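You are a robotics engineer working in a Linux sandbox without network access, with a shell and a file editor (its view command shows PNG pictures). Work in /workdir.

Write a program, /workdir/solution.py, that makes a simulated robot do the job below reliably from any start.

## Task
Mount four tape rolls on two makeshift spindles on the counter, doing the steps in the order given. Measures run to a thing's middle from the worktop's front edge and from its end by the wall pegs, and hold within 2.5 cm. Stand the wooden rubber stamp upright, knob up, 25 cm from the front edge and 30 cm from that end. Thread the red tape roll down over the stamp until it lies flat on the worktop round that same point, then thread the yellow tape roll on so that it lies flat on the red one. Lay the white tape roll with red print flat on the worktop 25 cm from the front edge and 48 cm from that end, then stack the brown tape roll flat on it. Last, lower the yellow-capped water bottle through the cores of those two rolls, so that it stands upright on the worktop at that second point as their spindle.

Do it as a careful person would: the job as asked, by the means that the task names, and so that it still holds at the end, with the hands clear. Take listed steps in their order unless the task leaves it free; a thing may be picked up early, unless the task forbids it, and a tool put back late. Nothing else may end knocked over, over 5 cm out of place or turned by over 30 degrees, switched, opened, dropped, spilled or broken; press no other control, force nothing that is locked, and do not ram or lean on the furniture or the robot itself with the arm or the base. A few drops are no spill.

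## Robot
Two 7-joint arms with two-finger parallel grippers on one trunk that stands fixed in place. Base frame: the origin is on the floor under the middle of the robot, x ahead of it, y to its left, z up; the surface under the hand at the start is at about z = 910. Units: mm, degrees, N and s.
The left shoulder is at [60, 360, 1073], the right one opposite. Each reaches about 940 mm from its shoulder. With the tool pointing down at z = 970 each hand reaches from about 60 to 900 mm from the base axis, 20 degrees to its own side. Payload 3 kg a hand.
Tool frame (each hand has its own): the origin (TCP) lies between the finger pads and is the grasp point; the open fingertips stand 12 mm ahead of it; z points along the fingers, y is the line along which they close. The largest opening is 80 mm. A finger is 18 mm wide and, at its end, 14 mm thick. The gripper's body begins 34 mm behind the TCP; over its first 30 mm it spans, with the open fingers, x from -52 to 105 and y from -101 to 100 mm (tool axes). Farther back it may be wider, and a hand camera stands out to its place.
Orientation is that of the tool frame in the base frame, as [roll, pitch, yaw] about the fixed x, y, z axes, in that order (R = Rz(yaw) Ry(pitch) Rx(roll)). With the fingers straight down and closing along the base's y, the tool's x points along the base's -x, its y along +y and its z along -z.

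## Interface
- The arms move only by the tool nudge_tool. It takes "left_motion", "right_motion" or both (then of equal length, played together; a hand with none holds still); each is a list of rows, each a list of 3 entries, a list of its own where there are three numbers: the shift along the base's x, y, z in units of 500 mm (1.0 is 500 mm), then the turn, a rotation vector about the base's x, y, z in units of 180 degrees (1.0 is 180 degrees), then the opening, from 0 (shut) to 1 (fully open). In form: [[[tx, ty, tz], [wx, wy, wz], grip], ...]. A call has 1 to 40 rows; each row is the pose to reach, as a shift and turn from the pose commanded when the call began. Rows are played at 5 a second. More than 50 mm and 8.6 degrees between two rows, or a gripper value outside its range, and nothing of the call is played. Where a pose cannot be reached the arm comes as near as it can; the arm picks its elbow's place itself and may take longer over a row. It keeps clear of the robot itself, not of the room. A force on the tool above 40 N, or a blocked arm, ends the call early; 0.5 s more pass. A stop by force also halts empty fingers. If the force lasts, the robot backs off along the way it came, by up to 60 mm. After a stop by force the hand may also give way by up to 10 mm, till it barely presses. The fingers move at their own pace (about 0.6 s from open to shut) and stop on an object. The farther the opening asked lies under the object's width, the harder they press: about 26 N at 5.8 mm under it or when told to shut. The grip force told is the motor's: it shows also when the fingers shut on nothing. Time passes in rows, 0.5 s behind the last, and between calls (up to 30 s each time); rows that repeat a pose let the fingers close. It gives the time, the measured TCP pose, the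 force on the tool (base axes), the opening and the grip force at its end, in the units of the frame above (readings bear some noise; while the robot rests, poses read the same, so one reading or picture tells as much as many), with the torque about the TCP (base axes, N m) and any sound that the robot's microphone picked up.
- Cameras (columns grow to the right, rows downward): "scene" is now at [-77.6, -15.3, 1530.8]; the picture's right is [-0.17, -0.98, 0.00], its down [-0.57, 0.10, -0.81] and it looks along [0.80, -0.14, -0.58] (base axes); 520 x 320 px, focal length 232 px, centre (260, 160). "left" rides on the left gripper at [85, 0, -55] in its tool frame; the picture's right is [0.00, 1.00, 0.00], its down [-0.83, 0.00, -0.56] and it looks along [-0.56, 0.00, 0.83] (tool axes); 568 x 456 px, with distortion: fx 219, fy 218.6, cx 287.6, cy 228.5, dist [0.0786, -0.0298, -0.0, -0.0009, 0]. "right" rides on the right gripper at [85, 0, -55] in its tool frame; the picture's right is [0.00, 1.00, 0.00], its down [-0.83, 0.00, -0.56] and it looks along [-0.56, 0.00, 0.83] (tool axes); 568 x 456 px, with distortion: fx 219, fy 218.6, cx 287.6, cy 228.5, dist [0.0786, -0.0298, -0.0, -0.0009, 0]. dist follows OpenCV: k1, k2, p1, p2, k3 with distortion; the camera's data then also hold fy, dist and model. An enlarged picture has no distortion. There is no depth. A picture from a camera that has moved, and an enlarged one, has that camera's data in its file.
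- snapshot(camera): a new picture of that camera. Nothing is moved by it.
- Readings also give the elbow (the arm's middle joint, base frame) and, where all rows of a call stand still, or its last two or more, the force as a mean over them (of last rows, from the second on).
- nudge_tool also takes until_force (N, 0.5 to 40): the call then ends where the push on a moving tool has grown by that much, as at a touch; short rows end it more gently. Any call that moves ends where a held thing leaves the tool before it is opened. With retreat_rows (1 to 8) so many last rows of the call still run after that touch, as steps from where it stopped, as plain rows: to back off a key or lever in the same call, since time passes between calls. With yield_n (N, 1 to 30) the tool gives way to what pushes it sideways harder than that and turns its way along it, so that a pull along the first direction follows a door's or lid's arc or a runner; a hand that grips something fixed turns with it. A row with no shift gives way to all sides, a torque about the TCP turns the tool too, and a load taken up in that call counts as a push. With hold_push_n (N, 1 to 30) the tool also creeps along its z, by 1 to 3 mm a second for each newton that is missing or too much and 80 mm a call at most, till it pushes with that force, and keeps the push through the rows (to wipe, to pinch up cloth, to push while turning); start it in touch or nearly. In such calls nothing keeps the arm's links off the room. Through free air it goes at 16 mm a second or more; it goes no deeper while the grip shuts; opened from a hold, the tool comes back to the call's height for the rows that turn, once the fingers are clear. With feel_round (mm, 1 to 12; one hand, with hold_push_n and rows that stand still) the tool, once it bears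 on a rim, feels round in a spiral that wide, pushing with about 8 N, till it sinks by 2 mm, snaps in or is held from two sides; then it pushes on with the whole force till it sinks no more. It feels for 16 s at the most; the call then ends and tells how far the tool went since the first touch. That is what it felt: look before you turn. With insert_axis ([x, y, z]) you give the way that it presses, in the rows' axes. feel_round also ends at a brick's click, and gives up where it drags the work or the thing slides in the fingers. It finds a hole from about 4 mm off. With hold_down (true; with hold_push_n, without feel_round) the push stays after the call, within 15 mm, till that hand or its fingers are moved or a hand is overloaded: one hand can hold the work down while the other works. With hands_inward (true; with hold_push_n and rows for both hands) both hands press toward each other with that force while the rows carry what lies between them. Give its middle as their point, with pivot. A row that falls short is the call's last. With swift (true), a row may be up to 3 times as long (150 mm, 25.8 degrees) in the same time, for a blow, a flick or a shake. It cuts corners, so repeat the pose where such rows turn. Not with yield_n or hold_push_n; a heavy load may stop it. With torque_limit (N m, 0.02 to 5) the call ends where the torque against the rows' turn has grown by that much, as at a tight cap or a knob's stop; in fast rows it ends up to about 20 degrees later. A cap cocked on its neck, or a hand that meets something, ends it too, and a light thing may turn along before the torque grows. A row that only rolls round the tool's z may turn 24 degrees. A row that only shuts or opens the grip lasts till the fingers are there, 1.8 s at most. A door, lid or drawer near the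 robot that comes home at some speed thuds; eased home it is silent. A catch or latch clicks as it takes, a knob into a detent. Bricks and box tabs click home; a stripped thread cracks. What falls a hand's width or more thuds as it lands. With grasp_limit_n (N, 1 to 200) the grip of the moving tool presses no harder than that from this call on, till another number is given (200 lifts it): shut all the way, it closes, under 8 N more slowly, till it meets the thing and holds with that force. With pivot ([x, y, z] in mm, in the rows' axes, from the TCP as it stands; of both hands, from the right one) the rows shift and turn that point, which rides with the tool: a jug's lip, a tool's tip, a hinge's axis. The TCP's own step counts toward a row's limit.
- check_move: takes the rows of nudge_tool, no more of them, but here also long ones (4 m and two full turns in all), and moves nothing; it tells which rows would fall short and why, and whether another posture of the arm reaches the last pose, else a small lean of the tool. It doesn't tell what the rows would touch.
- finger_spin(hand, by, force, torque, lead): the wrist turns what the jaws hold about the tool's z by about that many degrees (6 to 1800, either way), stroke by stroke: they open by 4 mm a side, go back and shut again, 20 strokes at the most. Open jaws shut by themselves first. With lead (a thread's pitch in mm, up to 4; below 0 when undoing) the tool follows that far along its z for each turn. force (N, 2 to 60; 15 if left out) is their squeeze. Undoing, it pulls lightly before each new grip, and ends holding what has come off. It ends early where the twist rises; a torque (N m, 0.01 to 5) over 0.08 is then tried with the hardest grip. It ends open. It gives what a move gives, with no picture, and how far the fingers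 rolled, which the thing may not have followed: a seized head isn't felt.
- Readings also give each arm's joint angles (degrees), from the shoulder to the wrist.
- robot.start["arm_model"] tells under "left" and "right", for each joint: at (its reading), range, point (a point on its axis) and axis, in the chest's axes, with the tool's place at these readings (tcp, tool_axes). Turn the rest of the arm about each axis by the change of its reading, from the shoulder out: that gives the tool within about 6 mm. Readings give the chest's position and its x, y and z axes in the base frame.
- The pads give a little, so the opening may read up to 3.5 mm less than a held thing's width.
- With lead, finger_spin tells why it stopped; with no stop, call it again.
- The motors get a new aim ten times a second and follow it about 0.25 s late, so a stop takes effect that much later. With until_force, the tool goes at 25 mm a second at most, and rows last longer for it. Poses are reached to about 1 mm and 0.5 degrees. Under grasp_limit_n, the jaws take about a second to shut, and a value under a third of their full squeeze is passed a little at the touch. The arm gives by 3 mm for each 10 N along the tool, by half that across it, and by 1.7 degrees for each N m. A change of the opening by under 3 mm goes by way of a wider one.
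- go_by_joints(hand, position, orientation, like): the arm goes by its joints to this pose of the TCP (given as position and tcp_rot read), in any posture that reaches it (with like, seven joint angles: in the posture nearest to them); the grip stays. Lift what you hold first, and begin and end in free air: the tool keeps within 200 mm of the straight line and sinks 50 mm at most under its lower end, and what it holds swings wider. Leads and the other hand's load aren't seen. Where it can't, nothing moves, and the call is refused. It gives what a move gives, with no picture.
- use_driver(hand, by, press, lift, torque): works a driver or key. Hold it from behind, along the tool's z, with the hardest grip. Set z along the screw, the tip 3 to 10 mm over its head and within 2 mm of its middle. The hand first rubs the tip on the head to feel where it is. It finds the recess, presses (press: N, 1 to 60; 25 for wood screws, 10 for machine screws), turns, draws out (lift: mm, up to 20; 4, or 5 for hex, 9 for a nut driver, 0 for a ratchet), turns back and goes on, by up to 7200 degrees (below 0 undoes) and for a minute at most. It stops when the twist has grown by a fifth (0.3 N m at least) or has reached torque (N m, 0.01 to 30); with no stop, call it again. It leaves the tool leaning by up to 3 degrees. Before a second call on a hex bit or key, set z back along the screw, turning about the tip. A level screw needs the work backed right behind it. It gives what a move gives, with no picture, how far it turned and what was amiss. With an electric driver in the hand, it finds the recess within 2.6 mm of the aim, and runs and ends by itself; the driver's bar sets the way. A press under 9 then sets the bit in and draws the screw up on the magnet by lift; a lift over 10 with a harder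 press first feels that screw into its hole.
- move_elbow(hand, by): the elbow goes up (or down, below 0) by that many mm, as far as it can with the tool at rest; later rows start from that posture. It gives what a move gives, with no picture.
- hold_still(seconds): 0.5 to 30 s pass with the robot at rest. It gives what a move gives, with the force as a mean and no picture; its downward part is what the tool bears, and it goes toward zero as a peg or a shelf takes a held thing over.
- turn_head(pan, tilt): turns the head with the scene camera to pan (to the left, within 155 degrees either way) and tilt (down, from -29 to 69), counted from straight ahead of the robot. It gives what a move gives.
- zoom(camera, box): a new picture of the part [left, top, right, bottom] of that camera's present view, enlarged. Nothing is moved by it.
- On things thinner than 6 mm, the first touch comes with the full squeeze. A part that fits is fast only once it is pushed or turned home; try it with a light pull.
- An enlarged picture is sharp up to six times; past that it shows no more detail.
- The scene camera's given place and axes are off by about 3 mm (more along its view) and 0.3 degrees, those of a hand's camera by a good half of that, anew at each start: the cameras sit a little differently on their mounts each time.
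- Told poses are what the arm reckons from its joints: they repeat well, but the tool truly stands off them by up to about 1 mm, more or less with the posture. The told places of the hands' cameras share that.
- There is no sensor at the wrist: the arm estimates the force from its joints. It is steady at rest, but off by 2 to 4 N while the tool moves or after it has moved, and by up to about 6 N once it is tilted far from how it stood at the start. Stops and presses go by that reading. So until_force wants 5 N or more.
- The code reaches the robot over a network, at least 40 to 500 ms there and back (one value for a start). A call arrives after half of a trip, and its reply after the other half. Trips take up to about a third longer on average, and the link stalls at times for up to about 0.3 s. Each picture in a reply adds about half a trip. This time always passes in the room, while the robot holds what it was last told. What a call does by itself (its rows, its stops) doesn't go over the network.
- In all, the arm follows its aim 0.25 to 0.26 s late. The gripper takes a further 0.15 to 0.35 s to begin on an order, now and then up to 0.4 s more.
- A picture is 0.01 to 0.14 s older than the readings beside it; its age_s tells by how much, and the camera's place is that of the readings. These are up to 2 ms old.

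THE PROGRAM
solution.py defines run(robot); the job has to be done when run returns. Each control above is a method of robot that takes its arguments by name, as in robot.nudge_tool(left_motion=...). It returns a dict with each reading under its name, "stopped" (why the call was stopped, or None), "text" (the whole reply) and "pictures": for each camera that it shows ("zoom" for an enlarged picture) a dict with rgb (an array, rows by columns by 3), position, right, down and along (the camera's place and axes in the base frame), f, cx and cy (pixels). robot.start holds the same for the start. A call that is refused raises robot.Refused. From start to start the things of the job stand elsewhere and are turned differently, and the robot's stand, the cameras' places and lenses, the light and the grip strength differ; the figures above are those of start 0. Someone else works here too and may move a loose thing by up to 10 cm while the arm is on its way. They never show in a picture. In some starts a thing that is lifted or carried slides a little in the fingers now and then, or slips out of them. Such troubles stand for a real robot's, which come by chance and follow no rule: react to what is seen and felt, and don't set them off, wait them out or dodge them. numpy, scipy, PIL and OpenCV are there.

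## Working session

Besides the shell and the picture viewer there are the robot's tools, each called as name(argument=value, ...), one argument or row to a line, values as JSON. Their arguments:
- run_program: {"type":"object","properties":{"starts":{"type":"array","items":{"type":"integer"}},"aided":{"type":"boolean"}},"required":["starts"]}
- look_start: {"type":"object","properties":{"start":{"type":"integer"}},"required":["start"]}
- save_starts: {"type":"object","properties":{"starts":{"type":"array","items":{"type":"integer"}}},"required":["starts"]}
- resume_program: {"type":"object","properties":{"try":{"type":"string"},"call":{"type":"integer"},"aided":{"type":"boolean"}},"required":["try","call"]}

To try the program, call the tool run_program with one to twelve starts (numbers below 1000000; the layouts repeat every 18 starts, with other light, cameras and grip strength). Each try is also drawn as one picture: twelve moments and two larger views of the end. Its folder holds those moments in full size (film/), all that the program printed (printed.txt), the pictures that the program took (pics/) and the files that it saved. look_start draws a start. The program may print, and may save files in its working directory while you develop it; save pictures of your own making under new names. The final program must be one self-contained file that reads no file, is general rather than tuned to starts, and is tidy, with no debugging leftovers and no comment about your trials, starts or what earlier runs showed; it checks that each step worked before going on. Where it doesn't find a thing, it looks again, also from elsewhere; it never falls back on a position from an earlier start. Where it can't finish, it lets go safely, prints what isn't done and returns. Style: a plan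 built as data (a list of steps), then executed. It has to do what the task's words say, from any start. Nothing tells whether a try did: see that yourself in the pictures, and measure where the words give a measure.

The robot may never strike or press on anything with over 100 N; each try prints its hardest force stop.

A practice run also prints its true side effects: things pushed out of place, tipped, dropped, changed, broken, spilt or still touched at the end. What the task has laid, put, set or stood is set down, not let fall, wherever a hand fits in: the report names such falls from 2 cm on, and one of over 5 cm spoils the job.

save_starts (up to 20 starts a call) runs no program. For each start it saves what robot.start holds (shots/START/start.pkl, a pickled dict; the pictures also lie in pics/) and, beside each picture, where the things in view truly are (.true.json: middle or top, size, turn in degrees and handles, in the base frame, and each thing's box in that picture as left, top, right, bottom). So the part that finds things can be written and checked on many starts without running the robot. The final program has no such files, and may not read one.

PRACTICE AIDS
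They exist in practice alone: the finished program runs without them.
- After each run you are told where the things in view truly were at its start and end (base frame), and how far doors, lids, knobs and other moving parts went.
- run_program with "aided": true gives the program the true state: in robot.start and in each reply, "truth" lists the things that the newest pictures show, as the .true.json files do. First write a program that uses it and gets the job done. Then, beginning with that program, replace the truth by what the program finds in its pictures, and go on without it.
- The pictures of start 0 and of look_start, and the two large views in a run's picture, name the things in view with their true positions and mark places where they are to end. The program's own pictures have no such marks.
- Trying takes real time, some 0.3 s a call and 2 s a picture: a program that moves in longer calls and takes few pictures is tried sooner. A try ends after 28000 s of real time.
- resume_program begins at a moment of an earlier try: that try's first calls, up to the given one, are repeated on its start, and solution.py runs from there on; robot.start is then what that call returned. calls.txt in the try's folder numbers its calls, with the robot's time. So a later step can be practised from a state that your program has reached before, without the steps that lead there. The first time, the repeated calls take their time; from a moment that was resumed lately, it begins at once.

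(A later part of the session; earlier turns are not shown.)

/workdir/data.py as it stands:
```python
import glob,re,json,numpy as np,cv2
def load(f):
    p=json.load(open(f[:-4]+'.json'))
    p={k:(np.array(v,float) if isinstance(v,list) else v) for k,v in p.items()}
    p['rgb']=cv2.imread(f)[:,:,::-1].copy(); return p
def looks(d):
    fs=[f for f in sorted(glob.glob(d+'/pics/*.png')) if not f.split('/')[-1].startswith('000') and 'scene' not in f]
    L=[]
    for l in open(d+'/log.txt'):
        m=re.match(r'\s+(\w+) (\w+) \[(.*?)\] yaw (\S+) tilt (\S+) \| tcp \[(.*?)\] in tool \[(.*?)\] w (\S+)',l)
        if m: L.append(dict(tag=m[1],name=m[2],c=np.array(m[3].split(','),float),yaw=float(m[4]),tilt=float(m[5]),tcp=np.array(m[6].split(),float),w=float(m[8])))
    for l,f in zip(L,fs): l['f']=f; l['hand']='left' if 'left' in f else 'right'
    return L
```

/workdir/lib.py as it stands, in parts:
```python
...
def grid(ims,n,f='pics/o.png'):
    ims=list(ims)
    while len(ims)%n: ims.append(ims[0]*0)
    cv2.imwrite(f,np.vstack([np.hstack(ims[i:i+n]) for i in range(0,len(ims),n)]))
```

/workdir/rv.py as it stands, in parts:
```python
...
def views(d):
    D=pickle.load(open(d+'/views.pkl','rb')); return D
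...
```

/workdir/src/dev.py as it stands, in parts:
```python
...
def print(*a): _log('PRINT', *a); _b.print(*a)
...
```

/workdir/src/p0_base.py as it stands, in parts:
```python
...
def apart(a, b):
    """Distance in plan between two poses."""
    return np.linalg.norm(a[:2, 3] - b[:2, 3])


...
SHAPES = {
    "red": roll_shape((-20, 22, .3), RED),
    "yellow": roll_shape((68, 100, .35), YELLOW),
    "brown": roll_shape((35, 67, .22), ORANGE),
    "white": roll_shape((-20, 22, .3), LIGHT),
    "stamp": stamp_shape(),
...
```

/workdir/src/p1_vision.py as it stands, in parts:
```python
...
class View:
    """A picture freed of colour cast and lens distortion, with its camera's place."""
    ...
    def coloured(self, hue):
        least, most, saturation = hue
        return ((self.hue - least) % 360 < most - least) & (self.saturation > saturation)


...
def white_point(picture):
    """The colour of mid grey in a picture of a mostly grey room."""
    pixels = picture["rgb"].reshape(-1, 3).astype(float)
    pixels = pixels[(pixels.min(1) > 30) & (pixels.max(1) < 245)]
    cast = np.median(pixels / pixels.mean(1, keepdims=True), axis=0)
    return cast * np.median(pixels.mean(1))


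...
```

run_program(
  starts=[108,109,110,111,112,113],
)

```text
start 108: the program ran to its end; ended at 181 s after 131 calls; force stops 0; side effects: none; picture: runs/028_start108/film.png
truly, at the start (base frame, mm): rubber stamp middle [742.0, 121.0, 949.0], turned -180.0 degrees; service counter worktop top [788.0, -750.0, 910.0], turned -90.0 degrees; tape roll middle [601.0, 244.0, 935.0], turned -55.0 degrees; tape roll middle [770.0, 249.0, 935.0], turned -61.0 degrees; tape roll middle [570.0, -218.0, 935.0], turned 180.0 degrees; tape roll middle [770.0, -278.0, 935.0], turned 51.0 degrees; water bottle middle [830.0, -156.0, 1016.0], turned -180.0 degrees; lid middle [830.0, -156.0, 1120.0], turned -180.0 degrees; kitchen scale tare button middle [842.0, 19.0, 929.0], slid to -0.0 (shut 0.0, open 2.0)
truly, at the end (base frame, mm): service counter worktop top [788.0, -750.0, 910.0], turned -90.0 degrees; tape roll middle [724.0, 45.0, 935.0], turned -61.0 degrees; tape roll middle [723.0, 44.0, 985.0], turned -74.0 degrees; tape roll middle [726.0, -130.0, 935.0], turned -177.0 degrees; tape roll middle [726.0, -131.0, 985.0], turned 30.0 degrees; water bottle middle [725.0, -132.0, 1016.0], turned -175.0 degrees; lid middle [725.0, -132.0, 1120.0], turned -175.0 degrees; microfibre cloth middle [629.0, -702.0, 913.0], its own corners [[501.0, -561.0, 913.0], [488.0, -820.0, 913.0], [750.0, -837.0, 913.0], [763.0, -577.0, 913.0]], 100% lying open
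truly, parts that move: kitchen scale tare button slides from 0 (shut) to 2 (open) mm: -0 at the start, -0 to -0 on the way, -0 at the end; second socket switch turns from -7 (shut) to 7 (open) degrees: 7 at the start, 7 to 7 on the way, 7 at the end; top left service counter drawer slides from 0 (shut) to 475 (open) mm: 0 at the start, 0 to 0 on the way, 0 at the end; second left service counter drawer slides from 0 (shut) to 475 (open) mm: 0 at the start, 0 to 0 on the way, 0 at the end; socket switch turns from -7 (shut) to 7 (open) degrees: -7 at the start, -7 to -7 on the way, -7 at the end
All steps are done.

start 109: the program ran to its end; ended at 224 s after 154 calls; force stops 0; side effects: none; picture: runs/028_start109/film.png
truly, at the start (base frame, mm): rubber stamp middle [573.0, 77.0, 949.0], turned 180.0 degrees; service counter worktop top [838.0, -800.0, 910.0], turned -90.0 degrees; tape roll middle [704.0, 120.0, 935.0], turned 180.0 degrees; tape roll middle [843.0, 161.0, 935.0], turned -138.0 degrees; tape roll middle [657.0, -350.0, 935.0], turned -116.0 degrees; tape roll middle [851.0, -380.0, 935.0], turned -77.0 degrees; water bottle middle [934.0, -250.0, 1016.0], turned 180.0 degrees; lid middle [934.0, -250.0, 1120.0], turned 180.0 degrees
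truly, at the end (base frame, mm): service counter worktop top [838.0, -800.0, 910.0], turned -90.0 degrees; tape roll middle [777.0, -2.0, 935.0], turned 111.0 degrees; tape roll middle [777.0, -3.0, 985.0], turned -147.0 degrees; tape roll middle [776.0, -180.0, 935.0], turned -96.0 degrees; tape roll middle [776.0, -181.0, 985.0], turned -90.0 degrees; water bottle middle [775.0, -178.0, 1016.0], turned 178.0 degrees; lid middle [775.0, -178.0, 1120.0], turned 178.0 degrees
truly, parts that move: top left service counter drawer slides from 0 (shut) to 475 (open) mm: 0 at the start, 0 to 0 on the way, 0 at the end; kitchen scale tare button slides from 0 (shut) to 2 (open) mm: -0 at the start, -0 to -0 on the way, -0 at the end; second left service counter drawer slides from 0 (shut) to 475 (open) mm: 0 at the start, 0 to 0 on the way, 0 at the end; socket switch turns from -7 (shut) to 7 (open) degrees: -7 at the start, -7 to -7 on the way, -7 at the end; second socket switch turns from -7 (shut) to 7 (open) degrees: 7 at the start, 7 to 7 on the way, 7 at the end
Trouble: the stamp slipped from the fingers.
All steps are done.

start 110: the program ran to its end; ended at 205 s after 135 calls; force stops 0; side effects: none; picture: runs/028_start110/film.png
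truly, at the start (base frame, mm): rubber stamp middle [619.0, -4.0, 949.0], turned 180.0 degrees; service counter worktop top [788.0, -750.0, 910.0], turned -90.0 degrees; tape roll middle [590.0, 192.0, 935.0], turned 15.0 degrees; tape roll middle [740.0, 206.0, 935.0], turned -108.0 degrees; tape roll middle [625.0, -209.0, 935.0], turned -7.0 degrees; tape roll middle [780.0, -281.0, 935.0], turned 180.0 degrees; water bottle middle [853.0, -158.0, 1016.0], turned 48.0 degrees; lid middle [853.0, -158.0, 1120.0], turned 48.0 degrees
truly, at the end (base frame, mm): service counter worktop top [788.0, -750.0, 910.0], turned -90.0 degrees; tape roll middle [728.0, 46.0, 935.0], turned 17.0 degrees; tape roll middle [727.0, 46.0, 985.0], turned -111.0 degrees; tape roll middle [727.0, -133.0, 935.0], turned -6.0 degrees; tape roll middle [727.0, -133.0, 985.0], turned 161.0 degrees; water bottle middle [729.0, -131.0, 1016.0], turned 53.0 degrees; lid middle [729.0, -131.0, 1120.0], turned 53.0 degrees; microfibre cloth middle [629.0, -702.0, 913.0], its own corners [[500.0, -561.0, 913.0], [487.0, -821.0, 913.0], [750.0, -837.0, 913.0], [763.0, -577.0, 913.0]], 100% lying open
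truly, parts that move: kitchen scale tare button slides from 0 (shut) to 2 (open) mm: -0 at the start, -0 to -0 on the way, -0 at the end; second socket switch turns from -7 (shut) to 7 (open) degrees: 7 at the start, 7 to 7 on the way, 7 at the end; socket switch turns from -7 (shut) to 7 (open) degrees: -7 at the start, -7 to -7 on the way, -7 at the end; top left service counter drawer slides from 0 (shut) to 475 (open) mm: 0 at the start, 0 to 0 on the way, 0 at the end; second left service counter drawer slides from 0 (shut) to 475 (open) mm: 0 at the start, 0 to 0 on the way, 0 at the end
All steps are done.

start 111: the program ran to its end; ended at 196 s after 136 calls; force stops 0; side effects: none; picture: runs/028_start111/film.png
truly, at the start (base frame, mm): rubber stamp middle [704.0, -161.0, 949.0], turned -180.0 degrees; service counter worktop top [788.0, -800.0, 910.0], turned -90.0 degrees; tape roll middle [669.0, 146.0, 935.0], turned 137.0 degrees; tape roll middle [803.0, 150.0, 935.0], turned 180.0 degrees; tape roll middle [695.0, -333.0, 935.0], turned -22.0 degrees; tape roll middle [833.0, -367.0, 935.0], turned 180.0 degrees; water bottle middle [861.0, -268.0, 1016.0], turned 3.0 degrees; lid middle [861.0, -268.0, 1120.0], turned 3.0 degrees
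truly, at the end (base frame, mm): service counter worktop top [788.0, -800.0, 910.0], turned -90.0 degrees; tape roll middle [730.0, -3.0, 935.0], turned 130.0 degrees; tape roll middle [729.0, -2.0, 985.0], turned -180.0 degrees; tape roll middle [727.0, -181.0, 935.0], turned -3.0 degrees; tape roll middle [726.0, -181.0, 985.0], turned 144.0 degrees; water bottle middle [727.0, -182.0, 1016.0], turned 14.0 degrees; lid middle [727.0, -182.0, 1120.0], turned 14.0 degrees
truly, parts that move: kitchen scale tare button slides from 0 (shut) to 2 (open) mm: -0 at the start, -0 to -0 on the way, -0 at the end; top left service counter drawer slides from 0 (shut) to 475 (open) mm: 0 at the start, 0 to 0 on the way, 0 at the end; second left service counter drawer slides from 0 (shut) to 475 (open) mm: 0 at the start, 0 to 0 on the way, 0 at the end; socket switch turns from -7 (shut) to 7 (open) degrees: -7 at the start, -7 to -7 on the way, -7 at the end; second socket switch turns from -7 (shut) to 7 (open) degrees: 7 at the start, 7 to 7 on the way, 7 at the end
All steps are done.

start 112: the program ran to its end; ended at 231 s after 136 calls; force stops 0; side effects: none; picture: runs/028_start112/film.png
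truly, at the start (base frame, mm): rubber stamp middle [567.0, -78.0, 949.0], turned 180.0 degrees; service counter worktop top [788.0, -750.0, 910.0], turned -90.0 degrees; tape roll middle [637.0, 230.0, 935.0], turned -46.0 degrees; tape roll middle [786.0, 216.0, 935.0], turned 105.0 degrees; tape roll middle [658.0, -295.0, 935.0], turned -47.0 degrees; tape roll middle [827.0, -359.0, 935.0], turned -104.0 degrees; water bottle middle [863.0, -233.0, 1016.0], turned -96.0 degrees; lid middle [863.0, -233.0, 1120.0], turned -96.0 degrees
truly, at the end (base frame, mm): service counter worktop top [788.0, -750.0, 910.0], turned -90.0 degrees; tape roll middle [731.0, 51.0, 935.0], turned -66.0 degrees; tape roll middle [732.0, 50.0, 985.0], turned 109.0 degrees; tape roll middle [730.0, -129.0, 935.0], turned -33.0 degrees; tape roll middle [729.0, -130.0, 985.0], turned -99.0 degrees; water bottle middle [728.0, -131.0, 1016.0], turned -84.0 degrees; lid middle [728.0, -131.0, 1120.0], turned -84.0 degrees; microfibre cloth middle [629.0, -702.0, 913.0], its own corners [[500.0, -561.0, 913.0], [487.0, -821.0, 913.0], [750.0, -837.0, 913.0], [763.0, -577.0, 913.0]], 100% lying open
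truly, parts that move: kitchen scale tare button slides from 0 (shut) to 2 (open) mm: -0 at the start, -0 to -0 on the way, -0 at the end; second socket switch turns from -7 (shut) to 7 (open) degrees: 7 at the start, 7 to 7 on the way, 7 at the end; top left service counter drawer slides from 0 (shut) to 475 (open) mm: 0 at the start, 0 to 0 on the way, 0 at the end; second left service counter drawer slides from 0 (shut) to 475 (open) mm: 0 at the start, 0 to 0 on the way, 0 at the end; socket switch turns from -7 (shut) to 7 (open) degrees: -7 at the start, -7 to -7 on the way, -7 at the end
All steps are done.

start 113: the program ran to its end; ended at 195 s after 131 calls; force stops 0; side effects: none; picture: runs/028_start113/film.png
truly, at the start (base frame, mm): rubber stamp middle [571.0, 20.0, 949.0], turned -180.0 degrees; service counter worktop top [788.0, -800.0, 910.0], turned -90.0 degrees; tape roll middle [607.0, 194.0, 935.0], turned -95.0 degrees; tape roll middle [787.0, 183.0, 935.0], turned 176.0 degrees; tape roll middle [610.0, -326.0, 935.0], turned -95.0 degrees; tape roll middle [773.0, -373.0, 935.0], turned -164.0 degrees; water bottle middle [834.0, -209.0, 1016.0], turned -170.0 degrees; lid middle [834.0, -209.0, 1120.0], turned -170.0 degrees
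truly, at the end (base frame, mm): service counter worktop top [788.0, -800.0, 910.0], turned -90.0 degrees; tape roll middle [727.0, -2.0, 935.0], turned -103.0 degrees; tape roll middle [727.0, -2.0, 985.0], turned 165.0 degrees; tape roll middle [728.0, -181.0, 935.0], turned -120.0 degrees; tape roll middle [728.0, -180.0, 985.0], turned -164.0 degrees; water bottle middle [728.0, -181.0, 1016.0], turned -167.0 degrees; lid middle [728.0, -181.0, 1120.0], turned -167.0 degrees
truly, parts that move: kitchen scale tare button slides from 0 (shut) to 2 (open) mm: -0 at the start, -0 to -0 on the way, -0 at the end; top left service counter drawer slides from 0 (shut) to 475 (open) mm: 0 at the start, 0 to 0 on the way, 0 at the end; second left service counter drawer slides from 0 (shut) to 475 (open) mm: 0 at the start, 0 to 0 on the way, 0 at the end; socket switch turns from -7 (shut) to 7 (open) degrees: -7 at the start, -7 to -7 on the way, -7 at the end; second socket switch turns from -7 (shut) to 7 (open) degrees: 7 at the start, 7 to 7 on the way, 7 at the end
All steps are done.
```

```bash
cd /workdir && ls runs/028_start109/pics | head -6; cat runs/028_start109/pics/$(ls runs/028_start109/pics | grep json | sed -n 9p) | head -c 600; cat > chk.py <<'E'
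# montage: the last close picture into the first stack, and the closing large view, per run
from lib import *
import data
ims=[]
for d in sys.argv[1:]:
    best=None
    for f in sorted(glob.glob(d+'/pics/*.png'),key=lambda f:int(f.split('/')[-1].split('_')[0])):
        if 'scene' in f: continue
        p=data.load(f); v=View(p,white_point(p))
        if v.position[2]>1160 or v.axes[2][2]>-.6: continue
        m=v.coloured(SHAPES['yellow'].hue); m[330:]=0
        if m.sum()>3000 and abs(np.nonzero(m)[1].mean()-284)<70: best=(f,p,np.mean(np.nonzero(m),1))
    im=cv2.getRectSubPix(np.ascontiguousarray(best[1]['rgb'][:,:,::-1]),(260,260),(float(best[2][1]),float(best[2][0])))
    cv2.putText(im,d.split('_')[-1],(5,20),0,.6,(255,255,0),2); ims.append(im)
grid(ims,6)
E
python3 chk.py runs/028_*
```

```text
000_left.json
000_left.png
000_right.json
000_right.png
000_scene.json
000_scene.png
{"position": [491.9, 144.0, 1069.8], "right": [0.6403, 0.7681, -0.0006], "down": [0.5543, -0.4615, 0.6927], "along": [0.5318, -0.4438, -0.7213], "f": 219.0, "cx": 287.6, "cy": 228.5, "fy": 218.6, "dist": [0.0786, -0.0298, -0.0, -0.0009, 0], "model": "radial", "age_s": 0.037}
```

View /workdir/pics/o.png

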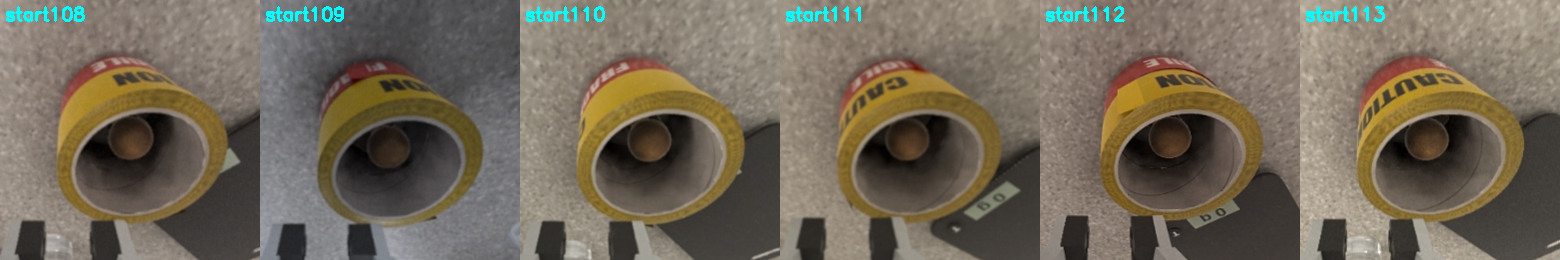

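View /workdir/runs/028_start109/film.png

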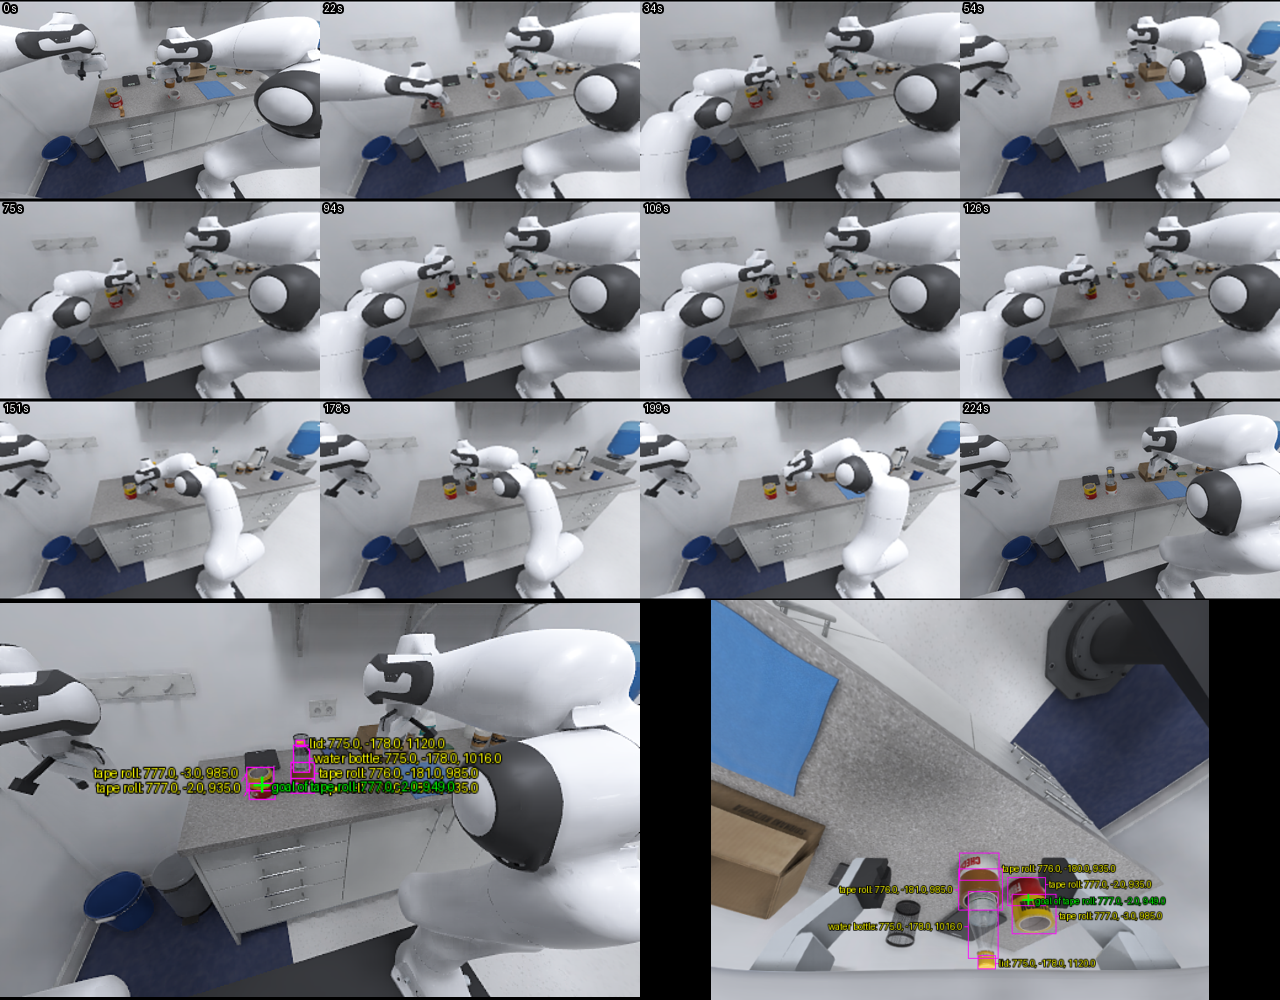

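run_program(
  starts=[114,115,116,117,118,119,120,121,122,123,124,125],
)

```text
start 114: the program ran to its end; ended at 214 s after 131 calls; force stops 0; side effects: none; picture: runs/029_start114/film.png
truly, at the start (base frame, mm): rubber stamp middle [524.0, -45.0, 949.0], turned 180.0 degrees; service counter worktop top [788.0, -700.0, 910.0], turned -90.0 degrees; tape roll middle [600.0, 181.0, 935.0], turned 180.0 degrees; tape roll middle [789.0, 231.0, 935.0], turned -23.0 degrees; tape roll middle [624.0, -237.0, 935.0], turned -155.0 degrees; tape roll middle [780.0, -307.0, 935.0], turned 180.0 degrees; water bottle middle [852.0, -191.0, 1016.0], turned -119.0 degrees; lid middle [852.0, -191.0, 1120.0], turned -119.0 degrees
truly, at the end (base frame, mm): service counter worktop top [788.0, -700.0, 910.0], turned -90.0 degrees; tape roll middle [730.0, 96.0, 935.0], turned 174.0 degrees; tape roll middle [730.0, 96.0, 985.0], turned 0.0 degrees; tape roll middle [727.0, -81.0, 935.0], turned -144.0 degrees; tape roll middle [726.0, -81.0, 985.0], turned -169.0 degrees; water bottle middle [726.0, -82.0, 1016.0], turned -106.0 degrees; microfibre cloth middle [629.0, -652.0, 913.0], its own corners [[500.0, -511.0, 913.0], [487.0, -771.0, 913.0], [750.0, -787.0, 913.0], [763.0, -527.0, 913.0]], 100% lying open; lid middle [726.0, -82.0, 1120.0], turned -106.0 degrees
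truly, parts that move: kitchen scale tare button slides from 0 (shut) to 2 (open) mm: -0 at the start, -0 to -0 on the way, -0 at the end; top left service counter drawer slides from 0 (shut) to 475 (open) mm: 0 at the start, 0 to 0 on the way, 0 at the end; second left service counter drawer slides from 0 (shut) to 475 (open) mm: 0 at the start, 0 to 0 on the way, 0 at the end; socket switch turns from -7 (shut) to 7 (open) degrees: -7 at the start, -7 to -7 on the way, -7 at the end; second socket switch turns from -7 (shut) to 7 (open) degrees: 7 at the start, 7 to 7 on the way, 7 at the end
All steps are done.

start 115: the program ran to its end; ended at 199 s after 135 calls; force stops 0; side effects: none; picture: runs/029_start115/film.png
truly, at the start (base frame, mm): rubber stamp middle [646.0, -92.0, 949.0], turned 180.0 degrees; service counter worktop top [788.0, -750.0, 910.0], turned -90.0 degrees; tape roll middle [601.0, 170.0, 935.0], turned -175.0 degrees; tape roll middle [750.0, 166.0, 935.0], turned 180.0 degrees; tape roll middle [570.0, -264.0, 935.0], turned 38.0 degrees; tape roll middle [746.0, -334.0, 935.0], turned 87.0 degrees; water bottle middle [875.0, -173.0, 1016.0], turned 150.0 degrees; lid middle [875.0, -173.0, 1120.0], turned 150.0 degrees; kitchen scale tare button middle [842.0, -59.0, 929.0], slid to -0.0 (shut 0.0, open 2.0)
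truly, at the end (base frame, mm): service counter worktop top [788.0, -750.0, 910.0], turned -90.0 degrees; tape roll middle [727.0, 47.0, 935.0], turned 173.0 degrees; tape roll middle [726.0, 48.0, 985.0], turned -165.0 degrees; tape roll middle [729.0, -129.0, 935.0], turned 39.0 degrees; tape roll middle [729.0, -130.0, 985.0], turned 101.0 degrees; water bottle middle [730.0, -130.0, 1016.0], turned 156.0 degrees; lid middle [730.0, -130.0, 1120.0], turned 156.0 degrees; microfibre cloth middle [629.0, -702.0, 913.0], its own corners [[500.0, -561.0, 913.0], [487.0, -821.0, 913.0], [750.0, -837.0, 913.0], [763.0, -577.0, 913.0]], 100% lying open
truly, parts that move: kitchen scale tare button slides from 0 (shut) to 2 (open) mm: -0 at the start, -0 to -0 on the way, -0 at the end; second socket switch turns from -7 (shut) to 7 (open) degrees: 7 at the start, 7 to 7 on the way, 7 at the end; socket switch turns from -7 (shut) to 7 (open) degrees: -7 at the start, -7 to -7 on the way, -7 at the end; top left service counter drawer slides from 0 (shut) to 475 (open) mm: 0 at the start, 0 to 0 on the way, 0 at the end; second left service counter drawer slides from 0 (shut) to 475 (open) mm: 0 at the start, 0 to 0 on the way, 0 at the end
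All steps are done.

start 116: the program ran to its end; ended at 226 s after 135 calls; force stops 0; side effects: none; picture: runs/029_start116/film.png
truly, at the start (base frame, mm): rubber stamp middle [561.0, -193.0, 949.0], turned -180.0 degrees; service counter worktop top [838.0, -800.0, 910.0], turned -90.0 degrees; tape roll middle [643.0, 119.0, 935.0], turned 34.0 degrees; tape roll middle [833.0, 167.0, 935.0], turned 130.0 degrees; tape roll middle [650.0, -313.0, 935.0], turned 180.0 degrees; tape roll middle [804.0, -344.0, 935.0], turned -91.0 degrees; water bottle middle [922.0, -227.0, 1016.0], turned 6.0 degrees
truly, at the end (base frame, mm): service counter worktop top [838.0, -800.0, 910.0], turned -90.0 degrees; tape roll middle [776.0, 1.0, 935.0], turned -39.0 degrees; tape roll middle [775.0, 1.0, 985.0], turned 83.0 degrees; tape roll middle [778.0, -181.0, 935.0], turned -165.0 degrees; tape roll middle [777.0, -180.0, 985.0], turned -81.0 degrees; water bottle middle [777.0, -180.0, 1016.0], turned 7.0 degrees; lid middle [777.0, -180.0, 1120.0], turned 7.0 degrees
truly, parts that move: top left service counter drawer slides from 0 (shut) to 475 (open) mm: 0 at the start, 0 to 0 on the way, 0 at the end; kitchen scale tare button slides from 0 (shut) to 2 (open) mm: -0 at the start, -0 to -0 on the way, -0 at the end; second left service counter drawer slides from 0 (shut) to 475 (open) mm: 0 at the start, 0 to 0 on the way, 0 at the end; socket switch turns from -7 (shut) to 7 (open) degrees: -7 at the start, -7 to -7 on the way, -7 at the end; second socket switch turns from -7 (shut) to 7 (open) degrees: 7 at the start, 7 to 7 on the way, 7 at the end
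All steps are done.

start 117: the program ran to its end; ended at 213 s after 135 calls; force stops 0; side effects: none; picture: runs/029_start117/film.png
truly, at the start (base frame, mm): rubber stamp middle [687.0, -95.0, 949.0], turned -180.0 degrees; service counter worktop top [788.0, -750.0, 910.0], turned -90.0 degrees; tape roll middle [594.0, 260.0, 935.0], turned 123.0 degrees; tape roll middle [742.0, 225.0, 935.0], turned 74.0 degrees; tape roll middle [630.0, -207.0, 935.0], turned -3.0 degrees; tape roll middle [754.0, -272.0, 935.0], turned 85.0 degrees; water bottle middle [830.0, -158.0, 1016.0], turned -180.0 degrees; lid middle [830.0, -158.0, 1120.0], turned -180.0 degrees; kitchen scale tare button middle [842.0, 17.0, 929.0], slid to -0.0 (shut 0.0, open 2.0); kitchen scale middle [928.0, 72.0, 919.0], turned -90.0 degrees; ink pad middle [980.0, -370.0, 918.0], turned -180.0 degrees; top left service counter drawer middle [725.0, 21.0, 778.0], slid to 0.0 (shut 0.0, open 475.0)
truly, at the end (base frame, mm): service counter worktop top [788.0, -750.0, 910.0], turned -90.0 degrees; tape roll middle [729.0, 50.0, 935.0], turned 110.0 degrees; tape roll middle [729.0, 50.0, 985.0], turned 66.0 degrees; tape roll middle [728.0, -131.0, 935.0], turned -58.0 degrees; tape roll middle [727.0, -130.0, 985.0], turned 63.0 degrees; water bottle middle [726.0, -130.0, 1016.0], turned -175.0 degrees; lid middle [726.0, -130.0, 1120.0], turned -175.0 degrees; microfibre cloth middle [629.0, -702.0, 913.0], its own corners [[501.0, -561.0, 913.0], [488.0, -820.0, 913.0], [750.0, -837.0, 913.0], [763.0, -577.0, 913.0]], 100% lying open
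truly, parts that move: kitchen scale tare button slides from 0 (shut) to 2 (open) mm: -0 at the start, -0 to -0 on the way, -0 at the end; top left service counter drawer slides from 0 (shut) to 475 (open) mm: 0 at the start, 0 to 0 on the way, 0 at the end; second socket switch turns from -7 (shut) to 7 (open) degrees: 7 at the start, 7 to 7 on the way, 7 at the end; second left service counter drawer slides from 0 (shut) to 475 (open) mm: 0 at the start, 0 to 0 on the way, 0 at the end; socket switch turns from -7 (shut) to 7 (open) degrees: -7 at the start, -7 to -7 on the way, -7 at the end
All steps are done.

start 118: the program ran to its end; ended at 204 s after 135 calls; force stops 0; side effects: none; picture: runs/029_start118/film.png
truly, at the start (base frame, mm): rubber stamp middle [713.0, -115.0, 949.0], turned -180.0 degrees; service counter worktop top [788.0, -750.0, 910.0], turned -90.0 degrees; tape roll middle [661.0, 227.0, 935.0], turned 40.0 degrees; tape roll middle [817.0, 225.0, 935.0], turned 15.0 degrees; tape roll middle [636.0, -268.0, 935.0], turned -129.0 degrees; tape roll middle [801.0, -325.0, 935.0], turned -9.0 degrees; water bottle middle [896.0, -209.0, 1016.0], turned 59.0 degrees; lid middle [896.0, -209.0, 1120.0], turned 59.0 degrees
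truly, at the end (base frame, mm): service counter worktop top [788.0, -750.0, 910.0], turned -90.0 degrees; tape roll middle [727.0, 48.0, 935.0], turned 27.0 degrees; tape roll middle [727.0, 47.0, 985.0], turned 17.0 degrees; tape roll middle [728.0, -131.0, 935.0], turned -118.0 degrees; tape roll middle [729.0, -131.0, 985.0], turned 16.0 degrees; water bottle middle [730.0, -132.0, 1016.0], turned 73.0 degrees; lid middle [730.0, -132.0, 1120.0], turned 73.0 degrees; microfibre cloth middle [629.0, -702.0, 913.0], its own corners [[501.0, -561.0, 913.0], [488.0, -820.0, 913.0], [750.0, -837.0, 913.0], [763.0, -577.0, 913.0]], 100% lying open
truly, parts that move: kitchen scale tare button slides from 0 (shut) to 2 (open) mm: -0 at the start, -0 to -0 on the way, -0 at the end; top left service counter drawer slides from 0 (shut) to 475 (open) mm: 0 at the start, 0 to 0 on the way, 0 at the end; second left service counter drawer slides from 0 (shut) to 475 (open) mm: 0 at the start, 0 to 0 on the way, 0 at the end; socket switch turns from -7 (shut) to 7 (open) degrees: -7 at the start, -7 to -7 on the way, -7 at the end; second socket switch turns from -7 (shut) to 7 (open) degrees: 7 at the start, 7 to 7 on the way, 7 at the end
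All steps are done.

start 119: the program ran to its end; ended at 199 s after 135 calls; force stops 0; side effects: none; picture: runs/029_start119/film.png
truly, at the start (base frame, mm): rubber stamp middle [767.0, -36.0, 949.0], turned -180.0 degrees; service counter worktop top [788.0, -750.0, 910.0], turned -90.0 degrees; tape roll middle [609.0, 174.0, 935.0], turned 41.0 degrees; tape roll middle [760.0, 211.0, 935.0], turned 165.0 degrees; tape roll middle [642.0, -241.0, 935.0], turned 179.0 degrees; tape roll middle [796.0, -311.0, 935.0], turned -49.0 degrees; water bottle middle [871.0, -168.0, 1016.0], turned -45.0 degrees; lid middle [871.0, -168.0, 1120.0], turned -45.0 degrees; kitchen scale tare button middle [842.0, -6.0, 929.0], slid to -0.0 (shut 0.0, open 2.0); kitchen scale middle [928.0, 49.0, 919.0], turned -90.0 degrees; top left service counter drawer middle [725.0, 21.0, 778.0], slid to 0.0 (shut 0.0, open 475.0)
truly, at the end (base frame, mm): service counter worktop top [788.0, -750.0, 910.0], turned -90.0 degrees; tape roll middle [728.0, 50.0, 935.0], turned 38.0 degrees; tape roll middle [728.0, 51.0, 985.0], turned 169.0 degrees; tape roll middle [727.0, -129.0, 935.0], turned -178.0 degrees; tape roll middle [727.0, -129.0, 985.0], turned -58.0 degrees; water bottle middle [725.0, -131.0, 1016.0], turned -48.0 degrees; lid middle [725.0, -131.0, 1120.0], turned -48.0 degrees; microfibre cloth middle [629.0, -702.0, 913.0], its own corners [[501.0, -561.0, 913.0], [488.0, -820.0, 913.0], [750.0, -837.0, 913.0], [763.0, -577.0, 913.0]], 100% lying open
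truly, parts that move: kitchen scale tare button slides from 0 (shut) to 2 (open) mm: -0 at the start, -0 to -0 on the way, -0 at the end; top left service counter drawer slides from 0 (shut) to 475 (open) mm: 0 at the start, 0 to 0 on the way, 0 at the end; second socket switch turns from -7 (shut) to 7 (open) degrees: 7 at the start, 7 to 7 on the way, 7 at the end; second left service counter drawer slides from 0 (shut) to 475 (open) mm: 0 at the start, 0 to 0 on the way, 0 at the end; socket switch turns from -7 (shut) to 7 (open) degrees: -7 at the start, -7 to -7 on the way, -7 at the end
All steps are done.

start 120: the program ran to its end; ended at 223 s after 135 calls; force stops 0; side effects: none; picture: runs/029_start120/film.png
truly, at the start (base frame, mm): rubber stamp middle [691.0, -258.0, 949.0], turned 180.0 degrees; service counter worktop top [788.0, -750.0, 910.0], turned -90.0 degrees; tape roll middle [573.0, 146.0, 935.0], turned -105.0 degrees; tape roll middle [720.0, 195.0, 935.0], turned -73.0 degrees; tape roll middle [570.0, -287.0, 935.0], turned 180.0 degrees; tape roll middle [726.0, -344.0, 935.0], turned 86.0 degrees; water bottle middle [858.0, -168.0, 1016.0], turned -176.0 degrees; lid middle [858.0, -168.0, 1120.0], turned -176.0 degrees; kitchen scale tare button middle [842.0, -49.0, 929.0], slid to -0.0 (shut 0.0, open 2.0)
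truly, at the end (base frame, mm): service counter worktop top [788.0, -750.0, 910.0], turned -90.0 degrees; tape roll middle [731.0, 48.0, 935.0], turned -114.0 degrees; tape roll middle [730.0, 48.0, 985.0], turned -88.0 degrees; tape roll middle [730.0, -130.0, 935.0], turned -172.0 degrees; tape roll middle [729.0, -132.0, 985.0], turned 105.0 degrees; water bottle middle [729.0, -132.0, 1016.0], turned -165.0 degrees; lid middle [729.0, -132.0, 1120.0], turned -165.0 degrees; microfibre cloth middle [629.0, -702.0, 913.0], its own corners [[500.0, -561.0, 913.0], [487.0, -821.0, 913.0], [750.0, -837.0, 913.0], [763.0, -577.0, 913.0]], 100% lying open
truly, parts that move: kitchen scale tare button slides from 0 (shut) to 2 (open) mm: -0 at the start, -0 to -0 on the way, -0 at the end; top left service counter drawer slides from 0 (shut) to 475 (open) mm: 0 at the start, 0 to 0 on the way, 0 at the end; second left service counter drawer slides from 0 (shut) to 475 (open) mm: 0 at the start, 0 to 0 on the way, 0 at the end; socket switch turns from -7 (shut) to 7 (open) degrees: -7 at the start, -7 to -7 on the way, -7 at the end; second socket switch turns from -7 (shut) to 7 (open) degrees: 7 at the start, 7 to 7 on the way, 7 at the end
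All steps are done.

start 121: the program ran to its end; ended at 204 s after 131 calls; force stops 0; side effects: none; picture: runs/029_start121/film.png
truly, at the start (base frame, mm): rubber stamp middle [551.0, -41.0, 949.0], turned 180.0 degrees; service counter worktop top [838.0, -700.0, 910.0], turned -90.0 degrees; tape roll middle [643.0, 286.0, 935.0], turned -89.0 degrees; tape roll middle [834.0, 305.0, 935.0], turned 106.0 degrees; tape roll middle [634.0, -228.0, 935.0], turned -69.0 degrees; tape roll middle [819.0, -264.0, 935.0], turned 68.0 degrees; water bottle middle [927.0, -120.0, 1016.0], turned 162.0 degrees; lid middle [927.0, -120.0, 1120.0], turned 162.0 degrees
truly, at the end (base frame, mm): service counter worktop top [838.0, -700.0, 910.0], turned -90.0 degrees; tape roll middle [776.0, 99.0, 935.0], turned -93.0 degrees; tape roll middle [776.0, 99.0, 985.0], turned 95.0 degrees; tape roll middle [778.0, -78.0, 935.0], turned -64.0 degrees; tape roll middle [776.0, -79.0, 985.0], turned 93.0 degrees; water bottle middle [776.0, -80.0, 1016.0], turned 167.0 degrees; microfibre cloth middle [679.0, -652.0, 913.0], its own corners [[550.0, -511.0, 913.0], [537.0, -771.0, 913.0], [800.0, -787.0, 913.0], [813.0, -527.0, 913.0]], 100% lying open; lid middle [776.0, -80.0, 1120.0], turned 167.0 degrees
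truly, parts that move: top left service counter drawer slides from 0 (shut) to 475 (open) mm: 0 at the start, 0 to 0 on the way, 0 at the end; kitchen scale tare button slides from 0 (shut) to 2 (open) mm: -0 at the start, -0 to -0 on the way, -0 at the end; second left service counter drawer slides from 0 (shut) to 475 (open) mm: 0 at the start, 0 to 0 on the way, 0 at the end; socket switch turns from -7 (shut) to 7 (open) degrees: -7 at the start, -7 to -7 on the way, -7 at the end; second socket switch turns from -7 (shut) to 7 (open) degrees: 7 at the start, 7 to 7 on the way, 7 at the end
All steps are done.

start 122: the program ran to its end; ended at 226 s after 135 calls; force stops 0; side effects: none; picture: runs/029_start122/film.png
truly, at the start (base frame, mm): rubber stamp middle [706.0, -122.0, 949.0], turned -180.0 degrees; service counter worktop top [788.0, -750.0, 910.0], turned -90.0 degrees; tape roll middle [610.0, 181.0, 935.0], turned -78.0 degrees; tape roll middle [780.0, 200.0, 935.0], turned 180.0 degrees; tape roll middle [582.0, -284.0, 935.0], turned 144.0 degrees; tape roll middle [733.0, -337.0, 935.0], turned 109.0 degrees; water bottle middle [871.0, -231.0, 1016.0], turned 99.0 degrees; lid middle [871.0, -231.0, 1120.0], turned 99.0 degrees
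truly, at the end (base frame, mm): service counter worktop top [788.0, -750.0, 910.0], turned -90.0 degrees; tape roll middle [727.0, 49.0, 935.0], turned -83.0 degrees; tape roll middle [727.0, 48.0, 985.0], turned -176.0 degrees; tape roll middle [727.0, -130.0, 935.0], turned 157.0 degrees; tape roll middle [727.0, -130.0, 985.0], turned 122.0 degrees; water bottle middle [727.0, -130.0, 1016.0], turned 105.0 degrees; lid middle [727.0, -130.0, 1120.0], turned 105.0 degrees; microfibre cloth middle [629.0, -702.0, 913.0], its own corners [[501.0, -561.0, 913.0], [488.0, -820.0, 913.0], [750.0, -837.0, 913.0], [763.0, -577.0, 913.0]], 100% lying open
truly, parts that move: kitchen scale tare button slides from 0 (shut) to 2 (open) mm: -0 at the start, -0 to -0 on the way, -0 at the end; second socket switch turns from -7 (shut) to 7 (open) degrees: 7 at the start, 7 to 7 on the way, 7 at the end; socket switch turns from -7 (shut) to 7 (open) degrees: -7 at the start, -7 to -7 on the way, -7 at the end; top left service counter drawer slides from 0 (shut) to 475 (open) mm: 0 at the start, 0 to 0 on the way, 0 at the end; second left service counter drawer slides from 0 (shut) to 475 (open) mm: 0 at the start, 0 to 0 on the way, 0 at the end
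All steps are done.

start 123: the program ran to its end; ended at 208 s after 132 calls; force stops 0; side effects: none; picture: runs/029_start123/film.png
truly, at the start (base frame, mm): rubber stamp middle [649.0, 90.0, 949.0], turned -180.0 degrees; service counter worktop top [788.0, -700.0, 910.0], turned -90.0 degrees; tape roll middle [662.0, 265.0, 935.0], turned 38.0 degrees; tape roll middle [818.0, 248.0, 935.0], turned 1.0 degrees; tape roll middle [627.0, -213.0, 935.0], turned 180.0 degrees; tape roll middle [789.0, -279.0, 935.0], turned -177.0 degrees; water bottle middle [836.0, -161.0, 1016.0], turned -118.0 degrees; lid middle [836.0, -161.0, 1120.0], turned -118.0 degrees
truly, at the end (base frame, mm): service counter worktop top [788.0, -700.0, 910.0], turned -90.0 degrees; tape roll middle [729.0, 98.0, 935.0], turned 28.0 degrees; tape roll middle [729.0, 98.0, 985.0], turned 27.0 degrees; tape roll middle [729.0, -80.0, 935.0], turned -179.0 degrees; tape roll middle [729.0, -79.0, 985.0], turned -172.0 degrees; water bottle middle [730.0, -82.0, 1016.0], turned -107.0 degrees; microfibre cloth middle [629.0, -652.0, 913.0], its own corners [[501.0, -511.0, 913.0], [488.0, -770.0, 913.0], [750.0, -787.0, 913.0], [763.0, -527.0, 913.0]], 100% lying open; lid middle [730.0, -82.0, 1120.0], turned -107.0 degrees
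truly, parts that move: kitchen scale tare button slides from 0 (shut) to 2 (open) mm: -0 at the start, -0 to -0 on the way, -0 at the end; top left service counter drawer slides from 0 (shut) to 475 (open) mm: 0 at the start, 0 to 0 on the way, 0 at the end; second left service counter drawer slides from 0 (shut) to 475 (open) mm: 0 at the start, 0 to 0 on the way, 0 at the end; socket switch turns from -7 (shut) to 7 (open) degrees: -7 at the start, -7 to -7 on the way, -7 at the end; second socket switch turns from -7 (shut) to 7 (open) degrees: 7 at the start, 7 to 7 on the way, 7 at the end
All steps are done.

start 124: the program ran to its end; ended at 188 s after 131 calls; force stops 0; side effects: none; picture: runs/029_start124/film.png
truly, at the start (base frame, mm): rubber stamp middle [505.0, -22.0, 949.0], turned 180.0 degrees; service counter worktop top [788.0, -700.0, 910.0], turned -90.0 degrees; tape roll middle [595.0, 323.0, 935.0], turned 38.0 degrees; tape roll middle [744.0, 334.0, 935.0], turned 9.0 degrees; tape roll middle [575.0, -210.0, 935.0], turned -16.0 degrees; tape roll middle [740.0, -269.0, 935.0], turned 115.0 degrees; water bottle middle [858.0, -113.0, 1016.0], turned 36.0 degrees; lid middle [858.0, -113.0, 1120.0], turned 36.0 degrees; kitchen scale tare button middle [842.0, 56.0, 929.0], slid to -0.0 (shut 0.0, open 2.0)
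truly, at the end (base frame, mm): service counter worktop top [788.0, -700.0, 910.0], turned -90.0 degrees; tape roll middle [729.0, 98.0, 935.0], turned 20.0 degrees; tape roll middle [729.0, 98.0, 985.0], turned -17.0 degrees; tape roll middle [728.0, -79.0, 935.0], turned -14.0 degrees; tape roll middle [728.0, -79.0, 985.0], turned 131.0 degrees; water bottle middle [727.0, -80.0, 1016.0], turned 45.0 degrees; microfibre cloth middle [629.0, -652.0, 913.0], its own corners [[500.0, -511.0, 913.0], [487.0, -771.0, 913.0], [750.0, -787.0, 913.0], [763.0, -527.0, 913.0]], 100% lying open; lid middle [727.0, -80.0, 1120.0], turned 45.0 degrees
truly, parts that move: kitchen scale tare button slides from 0 (shut) to 2 (open) mm: -0 at the start, -0 to -0 on the way, -0 at the end; top left service counter drawer slides from 0 (shut) to 475 (open) mm: 0 at the start, 0 to 0 on the way, 0 at the end; second left service counter drawer slides from 0 (shut) to 475 (open) mm: 0 at the start, 0 to 0 on the way, 0 at the end; socket switch turns from -7 (shut) to 7 (open) degrees: -7 at the start, -7 to -7 on the way, -7 at the end; second socket switch turns from -7 (shut) to 7 (open) degrees: 7 at the start, 7 to 7 on the way, 7 at the end
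All steps are done.

start 125: the program ran to its end; ended at 209 s after 136 calls; force stops 0; side effects: none; picture: runs/029_start125/film.png
truly, at the start (base frame, mm): rubber stamp middle [609.0, -190.0, 949.0], turned -180.0 degrees; service counter worktop top [788.0, -800.0, 910.0], turned -90.0 degrees; tape roll middle [595.0, 190.0, 935.0], turned -24.0 degrees; tape roll middle [756.0, 237.0, 935.0], turned -14.0 degrees; tape roll middle [570.0, -270.0, 935.0], turned 180.0 degrees; tape roll middle [713.0, -323.0, 935.0], turned -128.0 degrees; water bottle middle [870.0, -217.0, 1016.0], turned -84.0 degrees; lid middle [870.0, -217.0, 1120.0], turned -84.0 degrees
truly, at the end (base frame, mm): service counter worktop top [788.0, -800.0, 910.0], turned -90.0 degrees; tape roll middle [729.0, -1.0, 935.0], turned -32.0 degrees; tape roll middle [729.0, -1.0, 985.0], turned -37.0 degrees; tape roll middle [729.0, -180.0, 935.0], turned -172.0 degrees; tape roll middle [729.0, -180.0, 985.0], turned -126.0 degrees; water bottle middle [726.0, -182.0, 1016.0], turned -81.0 degrees; lid middle [726.0, -182.0, 1120.0], turned -81.0 degrees
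truly, parts that move: kitchen scale tare button slides from 0 (shut) to 2 (open) mm: -0 at the start, -0 to -0 on the way, -0 at the end; socket switch turns from -7 (shut) to 7 (open) degrees: -7 at the start, -7 to -7 on the way, -7 at the end; second socket switch turns from -7 (shut) to 7 (open) degrees: 7 at the start, 7 to 7 on the way, 7 at the end; top left service counter drawer slides from 0 (shut) to 475 (open) mm: 0 at the start, 0 to 0 on the way, 0 at the end; second left service counter drawer slides from 0 (shut) to 475 (open) mm: 0 at the start, 0 to 0 on the way, 0 at the end
All steps are done.
```

```bash
cd /workdir && python3 chk.py runs/029_* && cat > t_mv.py <<'E'
from rv import *
# things whose true place at pick-up differs from their true place at the start
n=0
for d in sorted(glob.glob('runs/01[2-5]_*')+glob.glob('runs/02[5-7]_*')):
    try: V=views(d)['views']
    except Exception: continue
    n+=1; first={}; 
    for r in V:
        for t in r['truth']:
            if 'centre' in t and t['name'] not in('tape roll','rubber stamp','water bottle','lid'):
                c=np.array(t['centre']); f=first.setdefault(t['name'],[])
                if f and min(np.linalg.norm(c-x) for x in f)>8: print(d[5:],r['n'],t['name'],f[0],c)
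                if not f or min(np.linalg.norm(c-x) for x in f)>8: f.append(c)
    P0=V[5]['poses']; done=set()
    for r in V[5:]:
        if r['load'] and r['load'][0] not in done:
            k=r['load'][0]; done.add(k); e=apart(r['tool']@r['load'][1],P0[k])
            if e>10: print(d[5:],r['n'],k,'picked %.0f from first sighting'%e)
print(n,'runs')
E
python3 t_mv.py | head -30
```

```text
Traceback (most recent call last):
  File "/workdir/chk.py", line 13, in <module>
    im=cv2.getRectSubPix(np.ascontiguousarray(best[1]['rgb'][:,:,::-1]),(260,260),(float(best[2][1]),float(best[2][0])))
                                              ~~~~^^^
TypeError: 'NoneType' object is not subscriptable
python3.13: can't open file '/workdir/t_mv.py': [Errno 2] No such file or directory
```

View /workdir/pics/o.png

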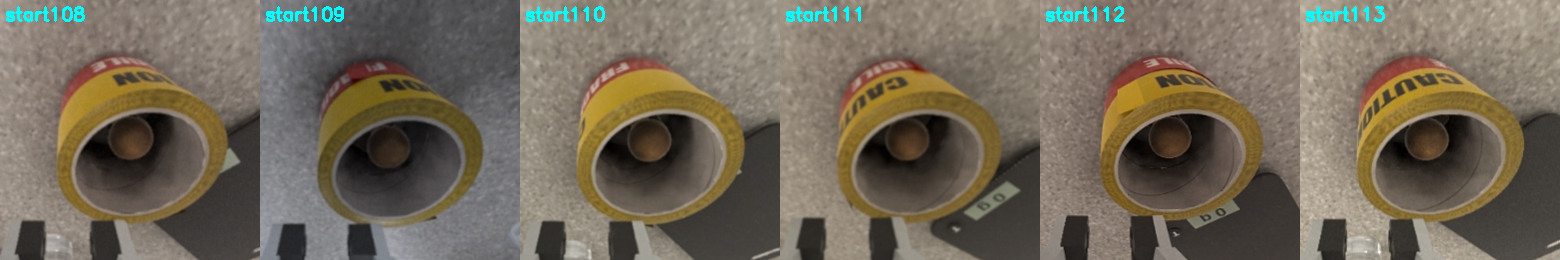

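```bash
cd /workdir && cat > chk.py <<'E'
# montage: the last close picture into the first stack, per run
from lib import *
import data
ims=[]
for d in sys.argv[1:]:
    best=None
    for f in sorted(glob.glob(d+'/pics/*.png'),key=lambda f:int(f.split('/')[-1].split('_')[0])):
        if 'scene' in f: continue
        p=data.load(f)
        if not 1100<p['position'][2]<1165 or p['along'][2]>-.7: continue
        v=View(p,white_point(p)); m=v.coloured((60,110,.3)); m[330:]=0; m[:,:170]=0; m[:,400:]=0
        if m.sum()>2000: best=(f,p,np.mean(np.nonzero(m),1))
    if best is None: print('none',d); continue
    im=cv2.getRectSubPix(np.ascontiguousarray(best[1]['rgb'][:,:,::-1]),(260,260),(float(best[2][1]),float(best[2][0])))
    cv2.putText(im,d.split('_')[-1],(5,20),0,.6,(255,255,0),2); ims.append(im)
grid(ims,6)
E
python3 chk.py runs/029_*; cat > t_mv.py <<'E'
from rv import *
# things whose true place at pick-up differs from their true place at the start
n=0
for d in sorted(glob.glob('runs/01[2-5]_*')+glob.glob('runs/02[5-7]_*')):
    try: V=views(d)['views']
    except Exception: continue
    n+=1; first={}; 
    for r in V:
        for t in r['truth']:
            if 'centre' in t and t['name'] not in('tape roll','rubber stamp','water bottle','lid'):
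                c=np.array(t['centre']); f=first.setdefault(t['name'],[])
                if f and min(np.linalg.norm(c-x) for x in f)>8: print(d[5:],r['n'],t['name'],f[0],c)
                if not f or min(np.linalg.norm(c-x) for x in f)>8: f.append(c)
    P0=V[5]['poses']; done=set()
    for r in V[5:]:
        if r['load'] and r['load'][0] not in done:
            k=r['load'][0]; done.add(k); e=apart(r['tool']@r['load'][1],P0[k]) if k in P0 else 0
            if e>10: print(d[5:],r['n'],k,'picked %.0f from first sighting'%e)
print(n,'runs')
E
python3 t_mv.py | head -30
```

```text
025_start2 43 stamp picked 41 from first sighting
025_start4 43 stamp picked 135 from first sighting
025_start6 44 stamp picked 167 from first sighting
44 runs
```

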